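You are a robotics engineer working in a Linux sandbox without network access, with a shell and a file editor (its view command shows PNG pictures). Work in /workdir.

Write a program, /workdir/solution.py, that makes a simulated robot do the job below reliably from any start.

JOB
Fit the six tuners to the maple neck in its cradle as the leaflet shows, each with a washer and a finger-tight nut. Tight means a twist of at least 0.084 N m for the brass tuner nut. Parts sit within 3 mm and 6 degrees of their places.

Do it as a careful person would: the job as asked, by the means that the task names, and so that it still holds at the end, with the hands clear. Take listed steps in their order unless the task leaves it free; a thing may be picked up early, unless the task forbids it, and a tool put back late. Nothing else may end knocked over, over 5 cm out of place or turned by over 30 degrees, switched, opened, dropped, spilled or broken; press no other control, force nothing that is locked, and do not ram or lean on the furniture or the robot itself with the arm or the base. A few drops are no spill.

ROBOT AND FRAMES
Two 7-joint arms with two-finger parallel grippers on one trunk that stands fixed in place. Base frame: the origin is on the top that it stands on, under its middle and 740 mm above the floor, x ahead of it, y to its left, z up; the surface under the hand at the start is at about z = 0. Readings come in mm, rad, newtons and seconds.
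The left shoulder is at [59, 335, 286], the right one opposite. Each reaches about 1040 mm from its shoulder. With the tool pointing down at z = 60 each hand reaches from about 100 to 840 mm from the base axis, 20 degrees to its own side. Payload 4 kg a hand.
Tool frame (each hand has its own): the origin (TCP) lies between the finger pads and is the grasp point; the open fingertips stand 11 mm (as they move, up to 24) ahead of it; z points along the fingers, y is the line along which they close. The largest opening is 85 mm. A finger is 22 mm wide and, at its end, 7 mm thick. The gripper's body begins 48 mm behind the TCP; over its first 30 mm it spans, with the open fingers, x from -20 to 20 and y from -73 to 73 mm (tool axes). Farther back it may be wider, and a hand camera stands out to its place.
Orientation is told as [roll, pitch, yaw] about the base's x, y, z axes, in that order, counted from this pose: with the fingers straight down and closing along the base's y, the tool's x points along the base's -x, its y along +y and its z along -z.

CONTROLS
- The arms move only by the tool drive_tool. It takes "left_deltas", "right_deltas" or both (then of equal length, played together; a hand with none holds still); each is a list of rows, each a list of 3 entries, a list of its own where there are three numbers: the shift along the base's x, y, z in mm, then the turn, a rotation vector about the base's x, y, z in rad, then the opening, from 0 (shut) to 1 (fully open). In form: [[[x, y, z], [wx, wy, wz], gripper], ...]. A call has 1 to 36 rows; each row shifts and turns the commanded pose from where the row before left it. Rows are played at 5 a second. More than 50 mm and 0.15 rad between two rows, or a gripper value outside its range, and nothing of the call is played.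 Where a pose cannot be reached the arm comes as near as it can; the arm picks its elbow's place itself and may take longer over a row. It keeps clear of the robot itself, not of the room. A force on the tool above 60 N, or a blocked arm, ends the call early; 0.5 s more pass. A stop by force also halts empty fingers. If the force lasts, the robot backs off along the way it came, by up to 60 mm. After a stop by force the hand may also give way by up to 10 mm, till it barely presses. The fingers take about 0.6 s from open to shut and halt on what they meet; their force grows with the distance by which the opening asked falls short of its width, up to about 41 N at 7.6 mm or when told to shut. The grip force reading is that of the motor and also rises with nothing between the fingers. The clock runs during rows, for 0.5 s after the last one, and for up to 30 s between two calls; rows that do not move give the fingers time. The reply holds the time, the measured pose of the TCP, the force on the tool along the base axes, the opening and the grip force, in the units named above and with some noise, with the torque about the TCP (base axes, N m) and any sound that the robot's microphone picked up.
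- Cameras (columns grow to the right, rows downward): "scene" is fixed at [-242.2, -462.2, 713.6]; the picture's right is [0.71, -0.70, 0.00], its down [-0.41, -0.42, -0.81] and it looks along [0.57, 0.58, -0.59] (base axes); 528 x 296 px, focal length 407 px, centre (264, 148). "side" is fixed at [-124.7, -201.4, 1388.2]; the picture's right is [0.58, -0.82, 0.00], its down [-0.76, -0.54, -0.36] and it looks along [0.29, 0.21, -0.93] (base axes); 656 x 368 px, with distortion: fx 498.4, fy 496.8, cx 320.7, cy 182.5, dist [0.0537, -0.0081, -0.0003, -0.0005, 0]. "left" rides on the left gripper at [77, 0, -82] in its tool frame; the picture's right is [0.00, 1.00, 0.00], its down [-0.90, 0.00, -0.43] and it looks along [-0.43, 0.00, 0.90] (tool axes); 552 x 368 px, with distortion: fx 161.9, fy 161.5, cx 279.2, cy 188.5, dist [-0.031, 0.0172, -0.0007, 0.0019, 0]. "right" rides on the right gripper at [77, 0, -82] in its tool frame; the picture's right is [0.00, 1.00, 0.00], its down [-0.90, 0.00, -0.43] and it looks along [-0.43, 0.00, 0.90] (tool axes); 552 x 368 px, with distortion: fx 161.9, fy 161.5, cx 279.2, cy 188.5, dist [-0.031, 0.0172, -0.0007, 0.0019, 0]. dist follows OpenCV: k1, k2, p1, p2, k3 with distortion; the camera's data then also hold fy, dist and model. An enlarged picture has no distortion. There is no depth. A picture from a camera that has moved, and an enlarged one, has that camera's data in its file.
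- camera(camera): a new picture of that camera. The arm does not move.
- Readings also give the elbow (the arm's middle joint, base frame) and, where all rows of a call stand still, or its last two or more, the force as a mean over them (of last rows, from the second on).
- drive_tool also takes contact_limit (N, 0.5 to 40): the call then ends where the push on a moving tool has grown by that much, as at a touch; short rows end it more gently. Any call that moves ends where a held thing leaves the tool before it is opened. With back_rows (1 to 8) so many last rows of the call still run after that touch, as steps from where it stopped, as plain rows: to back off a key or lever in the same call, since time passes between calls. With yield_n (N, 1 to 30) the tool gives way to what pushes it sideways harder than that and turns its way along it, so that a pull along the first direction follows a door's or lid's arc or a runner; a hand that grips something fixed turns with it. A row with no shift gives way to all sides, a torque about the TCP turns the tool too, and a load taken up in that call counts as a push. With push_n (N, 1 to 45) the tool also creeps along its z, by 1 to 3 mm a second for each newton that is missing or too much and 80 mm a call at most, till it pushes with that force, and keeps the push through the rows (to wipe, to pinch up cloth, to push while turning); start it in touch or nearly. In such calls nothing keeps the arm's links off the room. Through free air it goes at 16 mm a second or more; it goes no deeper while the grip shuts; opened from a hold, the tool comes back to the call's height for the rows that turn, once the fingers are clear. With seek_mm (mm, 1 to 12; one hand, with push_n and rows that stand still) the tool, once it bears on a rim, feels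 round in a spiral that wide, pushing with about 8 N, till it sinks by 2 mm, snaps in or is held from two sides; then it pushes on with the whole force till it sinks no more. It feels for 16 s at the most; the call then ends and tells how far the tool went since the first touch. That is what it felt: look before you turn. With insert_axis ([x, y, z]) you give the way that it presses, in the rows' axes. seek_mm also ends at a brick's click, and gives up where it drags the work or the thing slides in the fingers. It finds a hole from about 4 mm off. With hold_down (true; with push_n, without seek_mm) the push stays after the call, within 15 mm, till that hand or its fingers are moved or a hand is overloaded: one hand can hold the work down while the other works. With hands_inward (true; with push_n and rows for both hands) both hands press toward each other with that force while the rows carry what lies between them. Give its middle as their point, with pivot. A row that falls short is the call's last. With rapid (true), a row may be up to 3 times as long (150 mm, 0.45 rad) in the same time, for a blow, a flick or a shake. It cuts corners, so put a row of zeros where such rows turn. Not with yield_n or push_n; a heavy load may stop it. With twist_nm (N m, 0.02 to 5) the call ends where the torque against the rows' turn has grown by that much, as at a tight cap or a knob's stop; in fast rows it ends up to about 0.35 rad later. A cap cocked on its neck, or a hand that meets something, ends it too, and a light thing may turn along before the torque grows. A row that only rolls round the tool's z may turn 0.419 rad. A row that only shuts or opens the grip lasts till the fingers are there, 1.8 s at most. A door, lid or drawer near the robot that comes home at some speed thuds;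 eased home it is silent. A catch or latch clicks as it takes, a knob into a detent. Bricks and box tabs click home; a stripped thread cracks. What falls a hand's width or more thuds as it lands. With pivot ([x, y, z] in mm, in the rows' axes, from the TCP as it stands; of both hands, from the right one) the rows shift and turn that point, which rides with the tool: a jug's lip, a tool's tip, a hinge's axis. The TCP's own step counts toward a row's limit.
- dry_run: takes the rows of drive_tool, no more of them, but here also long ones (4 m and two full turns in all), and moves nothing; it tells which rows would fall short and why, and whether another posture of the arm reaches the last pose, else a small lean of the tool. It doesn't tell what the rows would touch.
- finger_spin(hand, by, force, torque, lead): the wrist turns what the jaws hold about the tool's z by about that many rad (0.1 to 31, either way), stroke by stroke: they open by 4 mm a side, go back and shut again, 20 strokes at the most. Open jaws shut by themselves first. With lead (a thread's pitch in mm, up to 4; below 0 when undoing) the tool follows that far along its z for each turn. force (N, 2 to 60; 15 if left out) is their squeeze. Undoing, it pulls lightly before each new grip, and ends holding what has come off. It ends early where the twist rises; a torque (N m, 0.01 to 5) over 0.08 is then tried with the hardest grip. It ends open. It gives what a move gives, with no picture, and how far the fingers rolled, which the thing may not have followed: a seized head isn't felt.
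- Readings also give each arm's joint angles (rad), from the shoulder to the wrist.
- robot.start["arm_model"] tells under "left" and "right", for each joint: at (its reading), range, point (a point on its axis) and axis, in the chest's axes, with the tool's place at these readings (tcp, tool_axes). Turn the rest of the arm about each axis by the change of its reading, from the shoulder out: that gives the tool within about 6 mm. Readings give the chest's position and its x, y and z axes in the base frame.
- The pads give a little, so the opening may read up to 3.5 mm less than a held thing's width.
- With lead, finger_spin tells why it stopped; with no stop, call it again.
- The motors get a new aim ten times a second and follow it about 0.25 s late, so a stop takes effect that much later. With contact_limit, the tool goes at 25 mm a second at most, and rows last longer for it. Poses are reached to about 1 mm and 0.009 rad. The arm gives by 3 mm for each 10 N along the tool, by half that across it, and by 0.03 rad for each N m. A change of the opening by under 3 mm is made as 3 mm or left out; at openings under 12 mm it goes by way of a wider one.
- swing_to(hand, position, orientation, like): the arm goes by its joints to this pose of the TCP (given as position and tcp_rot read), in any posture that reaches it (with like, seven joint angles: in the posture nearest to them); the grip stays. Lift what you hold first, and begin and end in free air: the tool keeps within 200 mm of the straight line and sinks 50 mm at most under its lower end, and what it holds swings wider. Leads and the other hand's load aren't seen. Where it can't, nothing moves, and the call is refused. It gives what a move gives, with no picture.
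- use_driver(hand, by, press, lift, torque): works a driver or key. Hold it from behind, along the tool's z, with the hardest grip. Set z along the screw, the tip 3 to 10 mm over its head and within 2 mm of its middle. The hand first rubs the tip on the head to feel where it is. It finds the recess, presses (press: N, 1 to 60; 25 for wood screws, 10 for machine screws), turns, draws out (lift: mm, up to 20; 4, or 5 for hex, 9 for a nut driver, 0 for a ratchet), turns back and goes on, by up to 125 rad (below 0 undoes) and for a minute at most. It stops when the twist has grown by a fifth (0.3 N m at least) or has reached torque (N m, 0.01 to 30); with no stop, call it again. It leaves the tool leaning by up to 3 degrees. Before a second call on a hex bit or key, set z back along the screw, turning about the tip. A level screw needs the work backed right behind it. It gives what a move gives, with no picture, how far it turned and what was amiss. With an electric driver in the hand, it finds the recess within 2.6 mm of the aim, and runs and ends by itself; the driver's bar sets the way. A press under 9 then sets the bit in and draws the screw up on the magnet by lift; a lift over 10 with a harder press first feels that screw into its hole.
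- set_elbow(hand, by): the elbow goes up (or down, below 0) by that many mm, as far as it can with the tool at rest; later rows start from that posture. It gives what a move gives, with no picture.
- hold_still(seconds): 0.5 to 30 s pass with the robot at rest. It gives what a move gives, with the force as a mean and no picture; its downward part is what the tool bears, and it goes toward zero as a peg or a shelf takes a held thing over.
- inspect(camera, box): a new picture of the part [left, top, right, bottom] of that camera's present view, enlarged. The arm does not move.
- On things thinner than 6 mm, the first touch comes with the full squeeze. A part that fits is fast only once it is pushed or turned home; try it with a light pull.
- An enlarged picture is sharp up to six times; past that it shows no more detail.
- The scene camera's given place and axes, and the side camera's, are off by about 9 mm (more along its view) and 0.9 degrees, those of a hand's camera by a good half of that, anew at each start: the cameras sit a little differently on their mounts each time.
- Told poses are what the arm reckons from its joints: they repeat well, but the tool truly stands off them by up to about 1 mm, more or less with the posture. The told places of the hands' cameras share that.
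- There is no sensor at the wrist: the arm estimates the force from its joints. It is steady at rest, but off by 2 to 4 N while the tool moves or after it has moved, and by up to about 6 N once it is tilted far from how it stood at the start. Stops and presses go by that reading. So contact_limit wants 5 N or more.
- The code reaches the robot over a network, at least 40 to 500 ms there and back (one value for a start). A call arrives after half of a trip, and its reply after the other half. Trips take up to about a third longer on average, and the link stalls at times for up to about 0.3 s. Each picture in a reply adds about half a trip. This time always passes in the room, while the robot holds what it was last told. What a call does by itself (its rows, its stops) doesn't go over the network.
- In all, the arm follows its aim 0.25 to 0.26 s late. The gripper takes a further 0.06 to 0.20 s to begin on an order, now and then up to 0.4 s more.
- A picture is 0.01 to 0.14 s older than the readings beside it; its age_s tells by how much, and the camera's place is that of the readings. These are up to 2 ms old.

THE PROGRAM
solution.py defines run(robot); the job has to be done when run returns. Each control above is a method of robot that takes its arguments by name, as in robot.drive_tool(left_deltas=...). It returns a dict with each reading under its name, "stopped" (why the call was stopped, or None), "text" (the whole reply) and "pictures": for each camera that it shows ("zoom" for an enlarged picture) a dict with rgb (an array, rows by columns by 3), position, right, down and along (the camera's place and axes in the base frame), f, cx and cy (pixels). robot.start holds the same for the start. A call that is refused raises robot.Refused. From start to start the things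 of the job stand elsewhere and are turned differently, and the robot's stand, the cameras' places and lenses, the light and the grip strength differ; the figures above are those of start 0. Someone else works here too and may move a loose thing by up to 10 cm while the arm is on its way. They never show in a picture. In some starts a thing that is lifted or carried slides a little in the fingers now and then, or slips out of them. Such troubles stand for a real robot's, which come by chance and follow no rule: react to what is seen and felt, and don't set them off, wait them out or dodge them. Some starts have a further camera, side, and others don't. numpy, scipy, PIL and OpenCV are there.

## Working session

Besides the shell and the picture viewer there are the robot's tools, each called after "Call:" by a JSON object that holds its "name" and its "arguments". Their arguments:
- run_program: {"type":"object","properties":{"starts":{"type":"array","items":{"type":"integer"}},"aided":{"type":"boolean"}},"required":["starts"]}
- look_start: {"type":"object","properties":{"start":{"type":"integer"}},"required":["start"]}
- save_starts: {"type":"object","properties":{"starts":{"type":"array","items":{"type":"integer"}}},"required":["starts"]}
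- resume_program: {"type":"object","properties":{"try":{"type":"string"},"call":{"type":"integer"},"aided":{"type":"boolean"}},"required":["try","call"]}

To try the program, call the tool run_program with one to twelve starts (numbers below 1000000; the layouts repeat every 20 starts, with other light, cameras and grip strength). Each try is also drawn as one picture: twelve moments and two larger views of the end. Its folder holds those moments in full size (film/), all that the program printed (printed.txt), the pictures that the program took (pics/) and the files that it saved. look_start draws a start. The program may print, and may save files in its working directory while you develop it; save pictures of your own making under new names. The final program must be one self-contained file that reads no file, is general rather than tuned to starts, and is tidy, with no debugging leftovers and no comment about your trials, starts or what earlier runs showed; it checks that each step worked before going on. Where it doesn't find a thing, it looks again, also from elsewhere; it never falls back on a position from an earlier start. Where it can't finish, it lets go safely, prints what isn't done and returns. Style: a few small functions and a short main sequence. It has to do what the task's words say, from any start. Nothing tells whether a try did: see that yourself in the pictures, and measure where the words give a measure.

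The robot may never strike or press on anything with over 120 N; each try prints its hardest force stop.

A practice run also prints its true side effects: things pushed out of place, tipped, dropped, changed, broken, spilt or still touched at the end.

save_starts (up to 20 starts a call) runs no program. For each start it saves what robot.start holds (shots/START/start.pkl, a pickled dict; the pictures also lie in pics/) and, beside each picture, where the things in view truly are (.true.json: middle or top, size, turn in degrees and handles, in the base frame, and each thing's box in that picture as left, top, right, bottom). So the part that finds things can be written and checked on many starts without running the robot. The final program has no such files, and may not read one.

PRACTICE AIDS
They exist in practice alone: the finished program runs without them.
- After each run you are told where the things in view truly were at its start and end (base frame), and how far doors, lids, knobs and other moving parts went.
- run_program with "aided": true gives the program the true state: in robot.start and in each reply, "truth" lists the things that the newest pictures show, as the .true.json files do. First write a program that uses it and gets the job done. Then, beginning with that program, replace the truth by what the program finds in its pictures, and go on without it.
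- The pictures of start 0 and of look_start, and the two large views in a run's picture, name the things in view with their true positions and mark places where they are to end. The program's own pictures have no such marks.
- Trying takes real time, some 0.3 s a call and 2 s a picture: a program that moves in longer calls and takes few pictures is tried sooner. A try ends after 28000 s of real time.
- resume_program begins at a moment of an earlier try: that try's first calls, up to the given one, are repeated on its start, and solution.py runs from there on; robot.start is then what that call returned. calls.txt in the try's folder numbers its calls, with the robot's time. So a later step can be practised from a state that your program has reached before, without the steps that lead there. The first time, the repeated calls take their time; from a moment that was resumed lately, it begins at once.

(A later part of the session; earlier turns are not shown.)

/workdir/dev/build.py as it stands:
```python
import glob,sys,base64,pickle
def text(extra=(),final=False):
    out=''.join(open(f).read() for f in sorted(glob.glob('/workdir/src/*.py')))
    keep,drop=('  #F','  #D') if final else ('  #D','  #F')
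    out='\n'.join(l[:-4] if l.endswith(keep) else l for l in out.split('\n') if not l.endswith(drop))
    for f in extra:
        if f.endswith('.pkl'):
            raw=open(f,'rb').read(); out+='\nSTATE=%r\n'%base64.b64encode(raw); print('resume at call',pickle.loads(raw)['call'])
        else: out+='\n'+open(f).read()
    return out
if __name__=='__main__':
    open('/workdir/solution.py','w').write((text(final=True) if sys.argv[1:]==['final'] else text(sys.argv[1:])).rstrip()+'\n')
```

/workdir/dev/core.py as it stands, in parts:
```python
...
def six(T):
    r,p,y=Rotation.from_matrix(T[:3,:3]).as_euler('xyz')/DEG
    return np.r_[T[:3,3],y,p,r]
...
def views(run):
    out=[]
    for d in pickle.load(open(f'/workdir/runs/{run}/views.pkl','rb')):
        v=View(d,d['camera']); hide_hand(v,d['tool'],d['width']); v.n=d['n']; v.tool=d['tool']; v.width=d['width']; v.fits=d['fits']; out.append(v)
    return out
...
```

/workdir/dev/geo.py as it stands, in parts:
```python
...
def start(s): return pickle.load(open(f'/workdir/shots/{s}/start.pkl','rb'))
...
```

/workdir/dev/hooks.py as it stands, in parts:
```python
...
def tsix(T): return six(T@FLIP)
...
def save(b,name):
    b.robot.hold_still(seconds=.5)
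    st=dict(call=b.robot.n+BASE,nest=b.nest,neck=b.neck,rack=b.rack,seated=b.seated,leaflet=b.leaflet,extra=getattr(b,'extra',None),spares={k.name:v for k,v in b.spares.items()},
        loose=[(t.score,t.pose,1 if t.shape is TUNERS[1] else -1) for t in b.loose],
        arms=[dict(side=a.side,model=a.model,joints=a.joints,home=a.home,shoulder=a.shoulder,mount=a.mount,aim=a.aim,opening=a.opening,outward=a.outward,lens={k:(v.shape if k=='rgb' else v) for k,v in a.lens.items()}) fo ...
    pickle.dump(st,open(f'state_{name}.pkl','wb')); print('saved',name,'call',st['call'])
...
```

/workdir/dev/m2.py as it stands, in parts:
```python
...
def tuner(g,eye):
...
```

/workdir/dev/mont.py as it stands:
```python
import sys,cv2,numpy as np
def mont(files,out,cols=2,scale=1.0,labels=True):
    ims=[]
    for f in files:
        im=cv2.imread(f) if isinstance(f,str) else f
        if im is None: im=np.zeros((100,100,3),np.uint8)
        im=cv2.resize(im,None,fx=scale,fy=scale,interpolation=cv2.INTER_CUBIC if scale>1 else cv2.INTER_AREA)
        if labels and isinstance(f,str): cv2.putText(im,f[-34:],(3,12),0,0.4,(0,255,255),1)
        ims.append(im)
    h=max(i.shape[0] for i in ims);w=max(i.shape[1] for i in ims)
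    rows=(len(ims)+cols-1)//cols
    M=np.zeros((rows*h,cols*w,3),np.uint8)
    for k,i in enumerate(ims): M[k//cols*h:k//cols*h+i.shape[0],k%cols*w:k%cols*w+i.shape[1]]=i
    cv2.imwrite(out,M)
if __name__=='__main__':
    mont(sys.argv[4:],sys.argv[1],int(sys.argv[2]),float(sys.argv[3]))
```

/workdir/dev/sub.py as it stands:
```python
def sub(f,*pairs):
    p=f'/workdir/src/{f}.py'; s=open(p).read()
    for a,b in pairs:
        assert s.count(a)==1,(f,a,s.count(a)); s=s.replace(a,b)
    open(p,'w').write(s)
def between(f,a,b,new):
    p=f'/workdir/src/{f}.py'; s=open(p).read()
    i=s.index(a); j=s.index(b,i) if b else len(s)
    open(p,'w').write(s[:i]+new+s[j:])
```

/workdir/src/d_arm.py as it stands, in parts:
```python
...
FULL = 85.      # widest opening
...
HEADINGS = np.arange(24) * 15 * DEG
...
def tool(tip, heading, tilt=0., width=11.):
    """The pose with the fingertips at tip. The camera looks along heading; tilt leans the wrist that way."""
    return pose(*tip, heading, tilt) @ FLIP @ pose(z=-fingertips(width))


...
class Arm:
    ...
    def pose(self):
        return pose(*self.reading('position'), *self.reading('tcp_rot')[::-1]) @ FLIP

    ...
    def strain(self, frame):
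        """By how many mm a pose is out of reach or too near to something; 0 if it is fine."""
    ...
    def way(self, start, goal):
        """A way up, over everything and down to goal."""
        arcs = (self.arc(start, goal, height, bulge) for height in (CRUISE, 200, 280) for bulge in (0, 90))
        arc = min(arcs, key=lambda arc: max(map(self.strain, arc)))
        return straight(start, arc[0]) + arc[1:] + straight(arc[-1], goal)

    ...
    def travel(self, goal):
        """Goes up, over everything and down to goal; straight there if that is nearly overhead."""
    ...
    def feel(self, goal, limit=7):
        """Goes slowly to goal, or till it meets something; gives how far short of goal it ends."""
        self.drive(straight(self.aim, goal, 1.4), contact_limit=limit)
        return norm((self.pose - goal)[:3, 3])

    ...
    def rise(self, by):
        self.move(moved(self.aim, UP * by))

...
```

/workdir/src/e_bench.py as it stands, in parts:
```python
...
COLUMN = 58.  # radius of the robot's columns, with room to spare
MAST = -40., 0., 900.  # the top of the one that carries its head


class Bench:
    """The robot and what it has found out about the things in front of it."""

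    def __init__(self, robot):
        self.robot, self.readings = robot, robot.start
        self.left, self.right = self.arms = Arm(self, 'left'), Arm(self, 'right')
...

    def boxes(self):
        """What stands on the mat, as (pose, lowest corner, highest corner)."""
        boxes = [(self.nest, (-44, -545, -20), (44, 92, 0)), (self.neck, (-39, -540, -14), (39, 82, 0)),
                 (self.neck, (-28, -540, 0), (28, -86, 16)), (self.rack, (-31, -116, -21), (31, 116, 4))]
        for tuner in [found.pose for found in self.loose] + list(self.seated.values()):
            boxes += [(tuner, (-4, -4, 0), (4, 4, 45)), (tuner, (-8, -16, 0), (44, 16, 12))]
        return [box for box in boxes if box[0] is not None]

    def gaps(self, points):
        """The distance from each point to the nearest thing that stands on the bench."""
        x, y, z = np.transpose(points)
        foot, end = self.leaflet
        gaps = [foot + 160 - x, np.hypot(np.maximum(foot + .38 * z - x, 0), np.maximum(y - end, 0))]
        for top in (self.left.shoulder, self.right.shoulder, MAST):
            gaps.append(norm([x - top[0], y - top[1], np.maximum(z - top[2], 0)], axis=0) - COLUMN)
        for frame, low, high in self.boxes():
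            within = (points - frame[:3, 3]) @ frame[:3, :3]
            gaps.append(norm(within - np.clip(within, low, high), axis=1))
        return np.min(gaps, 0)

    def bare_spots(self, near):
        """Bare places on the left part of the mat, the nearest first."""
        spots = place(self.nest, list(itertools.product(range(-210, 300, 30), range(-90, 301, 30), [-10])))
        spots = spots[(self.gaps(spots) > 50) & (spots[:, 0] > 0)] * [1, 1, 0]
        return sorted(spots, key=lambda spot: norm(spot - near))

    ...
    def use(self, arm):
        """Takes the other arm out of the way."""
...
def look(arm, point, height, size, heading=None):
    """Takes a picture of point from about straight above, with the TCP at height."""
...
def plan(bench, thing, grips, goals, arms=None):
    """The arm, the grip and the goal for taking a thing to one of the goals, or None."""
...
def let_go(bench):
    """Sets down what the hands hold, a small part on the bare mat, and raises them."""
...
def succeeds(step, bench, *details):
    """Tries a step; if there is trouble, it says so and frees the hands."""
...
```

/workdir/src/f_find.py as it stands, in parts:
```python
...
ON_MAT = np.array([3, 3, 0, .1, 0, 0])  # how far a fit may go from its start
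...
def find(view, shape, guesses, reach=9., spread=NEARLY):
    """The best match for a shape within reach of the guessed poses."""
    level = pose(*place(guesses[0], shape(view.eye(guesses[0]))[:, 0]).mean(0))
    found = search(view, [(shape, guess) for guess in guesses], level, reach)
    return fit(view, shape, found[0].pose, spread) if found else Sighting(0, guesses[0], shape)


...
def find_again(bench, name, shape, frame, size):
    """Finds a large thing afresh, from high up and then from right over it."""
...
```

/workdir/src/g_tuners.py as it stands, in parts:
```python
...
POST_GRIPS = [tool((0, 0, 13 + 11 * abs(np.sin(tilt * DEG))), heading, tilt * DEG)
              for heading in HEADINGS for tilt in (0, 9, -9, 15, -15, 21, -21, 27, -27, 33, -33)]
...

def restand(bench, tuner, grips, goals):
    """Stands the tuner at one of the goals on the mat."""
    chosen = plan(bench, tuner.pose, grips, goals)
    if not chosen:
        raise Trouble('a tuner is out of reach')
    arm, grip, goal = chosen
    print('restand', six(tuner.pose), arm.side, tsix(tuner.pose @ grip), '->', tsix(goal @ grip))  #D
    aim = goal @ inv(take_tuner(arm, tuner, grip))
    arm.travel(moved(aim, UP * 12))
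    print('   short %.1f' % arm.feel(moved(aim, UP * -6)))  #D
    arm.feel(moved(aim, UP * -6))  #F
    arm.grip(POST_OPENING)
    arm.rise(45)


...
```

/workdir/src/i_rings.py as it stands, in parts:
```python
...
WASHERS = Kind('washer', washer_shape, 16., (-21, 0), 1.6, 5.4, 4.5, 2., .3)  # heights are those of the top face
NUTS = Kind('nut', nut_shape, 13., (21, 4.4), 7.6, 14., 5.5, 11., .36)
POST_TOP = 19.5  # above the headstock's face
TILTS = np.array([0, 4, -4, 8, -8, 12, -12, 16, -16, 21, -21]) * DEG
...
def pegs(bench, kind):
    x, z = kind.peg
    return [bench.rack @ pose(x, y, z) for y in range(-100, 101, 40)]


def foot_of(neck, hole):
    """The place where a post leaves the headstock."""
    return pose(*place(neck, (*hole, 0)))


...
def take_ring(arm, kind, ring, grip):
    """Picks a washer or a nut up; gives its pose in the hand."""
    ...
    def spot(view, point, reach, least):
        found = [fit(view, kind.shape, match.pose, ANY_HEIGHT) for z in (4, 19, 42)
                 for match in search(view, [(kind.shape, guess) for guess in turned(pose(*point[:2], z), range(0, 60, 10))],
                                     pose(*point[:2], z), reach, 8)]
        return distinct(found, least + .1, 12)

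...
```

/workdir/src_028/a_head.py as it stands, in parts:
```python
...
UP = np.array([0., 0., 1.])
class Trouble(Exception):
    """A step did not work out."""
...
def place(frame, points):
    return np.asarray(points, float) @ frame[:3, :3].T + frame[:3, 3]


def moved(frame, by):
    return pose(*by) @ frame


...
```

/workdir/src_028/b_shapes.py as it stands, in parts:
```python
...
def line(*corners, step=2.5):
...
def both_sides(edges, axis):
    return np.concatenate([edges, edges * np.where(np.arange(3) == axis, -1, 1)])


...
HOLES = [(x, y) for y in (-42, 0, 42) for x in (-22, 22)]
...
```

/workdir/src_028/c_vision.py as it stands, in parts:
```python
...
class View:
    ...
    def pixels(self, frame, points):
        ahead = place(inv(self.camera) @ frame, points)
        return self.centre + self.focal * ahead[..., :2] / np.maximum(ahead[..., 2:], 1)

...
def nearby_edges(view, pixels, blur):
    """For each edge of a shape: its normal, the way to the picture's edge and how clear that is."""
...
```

View /workdir/view/a.png

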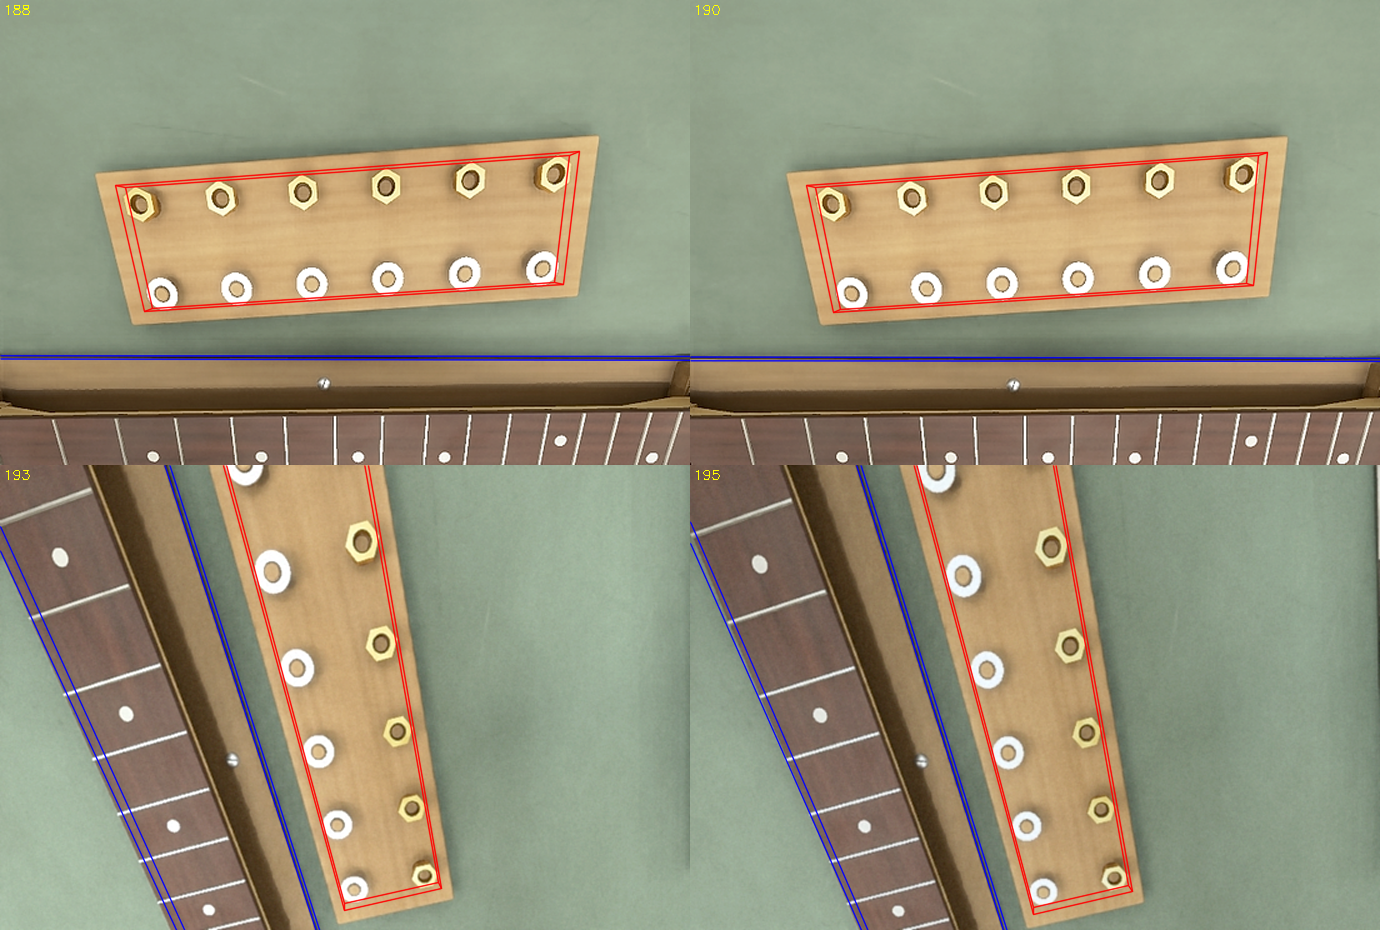

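```bash
cd /workdir/dev; cat > t21.py <<'E'
from core import *
D=[]
for r in (17,5,1,2,4,7):
    st=pickle.load(open(f'/workdir/runs/028_start{r}/state_fit_washers.pkl','rb')); c0=pickle.load(open(f'/workdir/runs/028_start{r}/state_fit_neck.pkl','rb'))['call']
    A=views(f'028_start{r}')
    for v in [v for v in A if v.n>c0][:2]+[v for v in A if v.n<50 and v.camera[2,3]>300]:
        R=find(v,rack_shape,[st['rack']],9,ON_MAT); N=find(v,nest_shape,[st['nest']],9,ON_MAT)
        D.append((r,v,R,N))
    print(r,'rack in nest',six(inv(st['nest'])@st['rack']))
def sc(sel,mk):
    t=0
    for r,v,R,N in D:
        S=R if sel=='R' else N
        if S.score<.55: continue
        t+=nearby_edges(v,v.pixels(S.pose,mk),.6)[2].mean()
    return t
for name,sel,f,A,Z in(('rack hx','R',lambda a,z:both_sides(line((a,-110,z-21.6),(a,110,z-21.6),step=5),0),np.arange(34,42,.5),np.arange(6,16,1.)),
   ('rack hy','R',lambda a,z:both_sides(line((-30,a,z-21.6),(30,a,z-21.6),step=3),1),np.arange(121,129,.5),np.arange(6,16,1.)),
   ('cradle hx','N',lambda a,z:both_sides(line((a,-80,z-20),(a,-400,z-20),step=6),0),np.arange(41,49,.5),np.arange(2,18,1.)),
   ('cradle tip','N',lambda a,z:line((-35,a,z-20),(35,a,z-20),step=3),np.arange(84,100,1),np.arange(2,18,1.))):
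    T=sorted([(round(sc(sel,f(a,z)),2),a,z) for a in A for z in Z],reverse=True)[:5]; print(name,[tuple(map(float,t)) for t in T])
E
python3 t21.py
```

```text
17 rack in nest [ 109.44 -279.22    1.6     3.53    0.      0.  ]
5 rack in nest [  98.61 -253.09    1.6    -1.03    0.      0.  ]
1 rack in nest [  99.62 -276.17    1.6    -0.62    0.      0.  ]
2 rack in nest [ 106.32 -205.91    1.6    -3.49    0.      0.  ]
4 rack in nest [ 108.15 -317.18    1.6     0.73    0.      0.  ]
7 rack in nest [ 104.86 -283.13    1.6    -0.34    0.      0.  ]
rack hx [(31.92, 37.5, 11.0), (28.95, 37.5, 10.0), (28.16, 37.5, 12.0), (27.13, 37.0, 12.0), (26.36, 37.0, 11.0)]
rack hy [(27.06, 125.0, 11.0), (25.02, 124.5, 12.0), (23.11, 125.5, 10.0), (22.68, 125.0, 12.0), (21.58, 125.0, 10.0)]
cradle hx [(10.38, 42.5, 9.0), (10.34, 43.0, 8.0), (10.04, 42.5, 8.0), (9.9, 43.0, 9.0), (8.87, 43.0, 7.0)]
cradle tip [(23.82, 89.0, 9.0), (22.13, 89.0, 8.0), (20.01, 89.0, 10.0), (18.38, 89.0, 7.0), (17.81, 90.0, 5.0)]
```

```bash
cd /workdir; cat > /tmp/p2.py <<'E'
import sys; sys.path.insert(0,'/workdir/dev')
from sub import *
between('e_bench','    def boxes(self):','    def bare_spots','''    def boxes(self):
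        """What stands on the mat, as (pose, lowest corner, highest corner)."""
        boxes = [(frame, *box) for frame, parts in ((self.nest, CRADLE), (self.neck, NECK), (self.rack, RACK))
                 if frame is not None for box in parts]
        tuners = [found.pose for found in self.loose] + list(self.seated.values())
        return boxes + [(tuner, *box) for tuner in tuners for box in TUNER]

    def gaps(self, points, level=-np.inf):
        """The distance from each point to the nearest thing that stands on the bench, higher than level."""
        x, y, z = np.transpose(points)
        foot, end = self.leaflet
        gaps = [foot + 160 - x, np.hypot(np.maximum(foot + .38 * z - x, 0), np.maximum(y - end, 0))]
        for top in (self.left.shoulder, self.right.shoulder, MAST):
            gaps.append(norm([x - top[0], y - top[1], np.maximum(z - top[2], 0)], axis=0) - COLUMN)
        boxes = [(frame, low, high) for frame, low, high in self.boxes() if frame[2, 3] + high[2] > level]
        if boxes:
            frames, low, high = (np.array(column)[:, None] for column in zip(*boxes))
            within = (points - frames[..., :3, 3]) @ frames[:, 0, :3, :3]
            gaps.extend(norm(within - np.clip(within, low, high), axis=2))
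        return np.min(gaps, 0)

''')
sub('e_bench',("""MAST = -40., 0., 900.  # the top of the one that carries its head
""","""MAST = -40., 0., 900.  # the top of the one that carries its head
# boxes round the things, each in its own frame: lowest corner, highest corner
CRADLE = ((-43, -545, -20), (43, 89, -11.5)), ((-43, -68, -20), (43, 70, 0)), ((-43, -530, -20), (43, -468, 14))
NECK = ((-37, -86, -40), (37, 81, 0)), ((-28, -540, -40), (28, -86, 14))
RACK = [((-37.5, -125, -22), (37.5, 125, -10))] + [
    ((x - 7, y - 7, -22), (x + 7, y + 7, 4.4)) for x in (-21, 21) for y in range(-100, 101, 40)]
TUNER = ((-7, -7, -14), (7, 7, 45)), ((-8, -16, -14), (44, 16, 12))
"""))
sub('g_tuners',
("""def restand(bench, tuner, grips, goals):
    \"\"\"Stands the tuner at one of the goals on the mat.\"\"\"
    chosen = plan(bench, tuner.pose, grips, goals)
    if not chosen:
        raise Trouble('a tuner is out of reach')
""","""def fetch(bench, tuner):
    \"\"\"Grabs a tuner by its housing, any way round, and leaves it where there is more room.\"\"\"
    housing = pose(*place(tuner.pose, (2, 0, 5.5)))
    grips = [moved(grip, UP * -17) for grip in POST_GRIPS]
    roomy = [spot for spot in bench.bare_spots(housing[:3, 3]) if norm((spot - bench.left.shoulder)[:2]) > 270]
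    chosen = plan(bench, housing, grips, [pose(*spot[:2], 22, yaw) for spot in roomy for yaw in HEADINGS[::3]])
    if not chosen:
        raise Trouble('a tuner is out of reach')
    arm, grip, goal = chosen
    print('fetch', six(tuner.pose), arm.side, tsix(housing @ grip), '->', tsix(goal @ grip))  #D
    arm.opening = 42
    bench.use(arm).travel(moved(housing @ grip, UP * 45))
    arm.feel(housing @ grip)
    arm.grip(0)
    arm.travel(moved(goal @ grip, UP * 20))
    arm.feel(moved(goal @ grip, UP * -15))
    arm.grip(50)
    arm.rise(45)


def restand(bench, tuner, grips, goals):
    \"\"\"Stands the tuner at one of the goals on the mat.\"\"\"
    chosen = plan(bench, tuner.pose, grips, goals)
    if not chosen:
        return fetch(bench, tuner)
"""))
E
python3 /tmp/p2.py
cat > dev/e11.py <<'E'
def main(robot):
    b=Bench(robot)
    for step in (get_ready,fit_tuners,fit_neck):
        if not succeeds(step,b): print('Not done',step.__name__); return
        save(b,step.__name__)
    b.rack=find_again(b,'rack',rack_shape,b.rack,330)
    b.spares={kind:pegs(b,kind) for kind in (WASHERS,NUTS)}
    save(b,'rack')
    rng=np.random.default_rng(int(b.nest[0,3]*1000))
    for kind in (WASHERS,NUTS):
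        for ring,hole in zip(b.spares[kind],HOLES):
            foot=foot_of(b.neck,hole)
            grips=[tool((0,0,-kind.depth),heading,tilt,kind.size) for heading in HEADINGS[::4] for tilt in TILTS]
            try:
                arm,grip,goal=plan(b,ring,grips,[foot@pose(0,0,kind.release,heading) for heading in HEADINGS])
                held=take_ring(arm,kind,ring,grip)
                path=arm.way(arm.aim,moved(goal@inv(held),UP*(POST_TOP+13+kind.seat-kind.release)))[:36]
                rows=arm.rows(path); k=rng.integers(1,len(rows))
                for r in rows[k:]: r[2]=40/85
                b.readings=robot.drive_tool(**{arm.side+'_deltas':rows}); arm.opening=40; arm.aim=arm.pose
                print('drop',kind.name,k,len(rows),path[k][:3,3])
            except Trouble as t: print('Setback',t); let_go(b)
    b.spares={kind:[] for kind in (WASHERS,NUTS)}
    b.left.opening=FULL
    for dx,dy in itertools.product((0,130),(40,-90,-220,-350)):
        with suppress(Trouble): look(b.left,place(b.nest,(dx,dy,-10)),200,240)
    save(b,'dropped')
    with suppress(Trouble): look(b.left,place(b.nest,(60,-120,-10)),275,600)
    T=[d for d in b.readings['truth'] if 'washer' in d['name'] or 'nut' in d['name']]
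    for d in T: print('TRUTH',d['name'][-3:],d['centre'],d['tilt'],place(inv(b.nest),d['centre'])[:2].round())
    for d in T:
        if abs(d['centre'][0]-250)<300:
            with suppress(Trouble): look(b.left,np.array(d['centre'],float),90+max(0,d['centre'][2]-20),90)
E
python3 dev/build.py dev/hooks.py dev/e11.py; cd dev; python3 - <<'E'
from core import *
class R: start=pickle.load(open('/workdir/shots/0/start.pkl','rb')); Refused=Exception
b=Bench(R); print(b.gaps(np.array([[200.,200,10],[300,100,50]])))
st=pickle.load(open('/workdir/runs/028_start17/state_fit_washers.pkl','rb'))
for k in('nest','neck','rack','seated','leaflet'): setattr(b,k,st[k])
t=time.time()
for i in range(1000): b.left.strain(b.left.aim)
print(time.time()-t, b.gaps(place(b.nest,[(0,0,25),(50,0,-19),(80,0,-19),(50,-200,-19),(0,120,-19)])), b.gaps(place(b.neck,[(0,0,1),(22,21,1)]),41))
E
```

```text
[132.77 139.  ]
0.15871071815490723 [ 5.27  0.   14.    7.   31.  ] [14.9  12.83]
```

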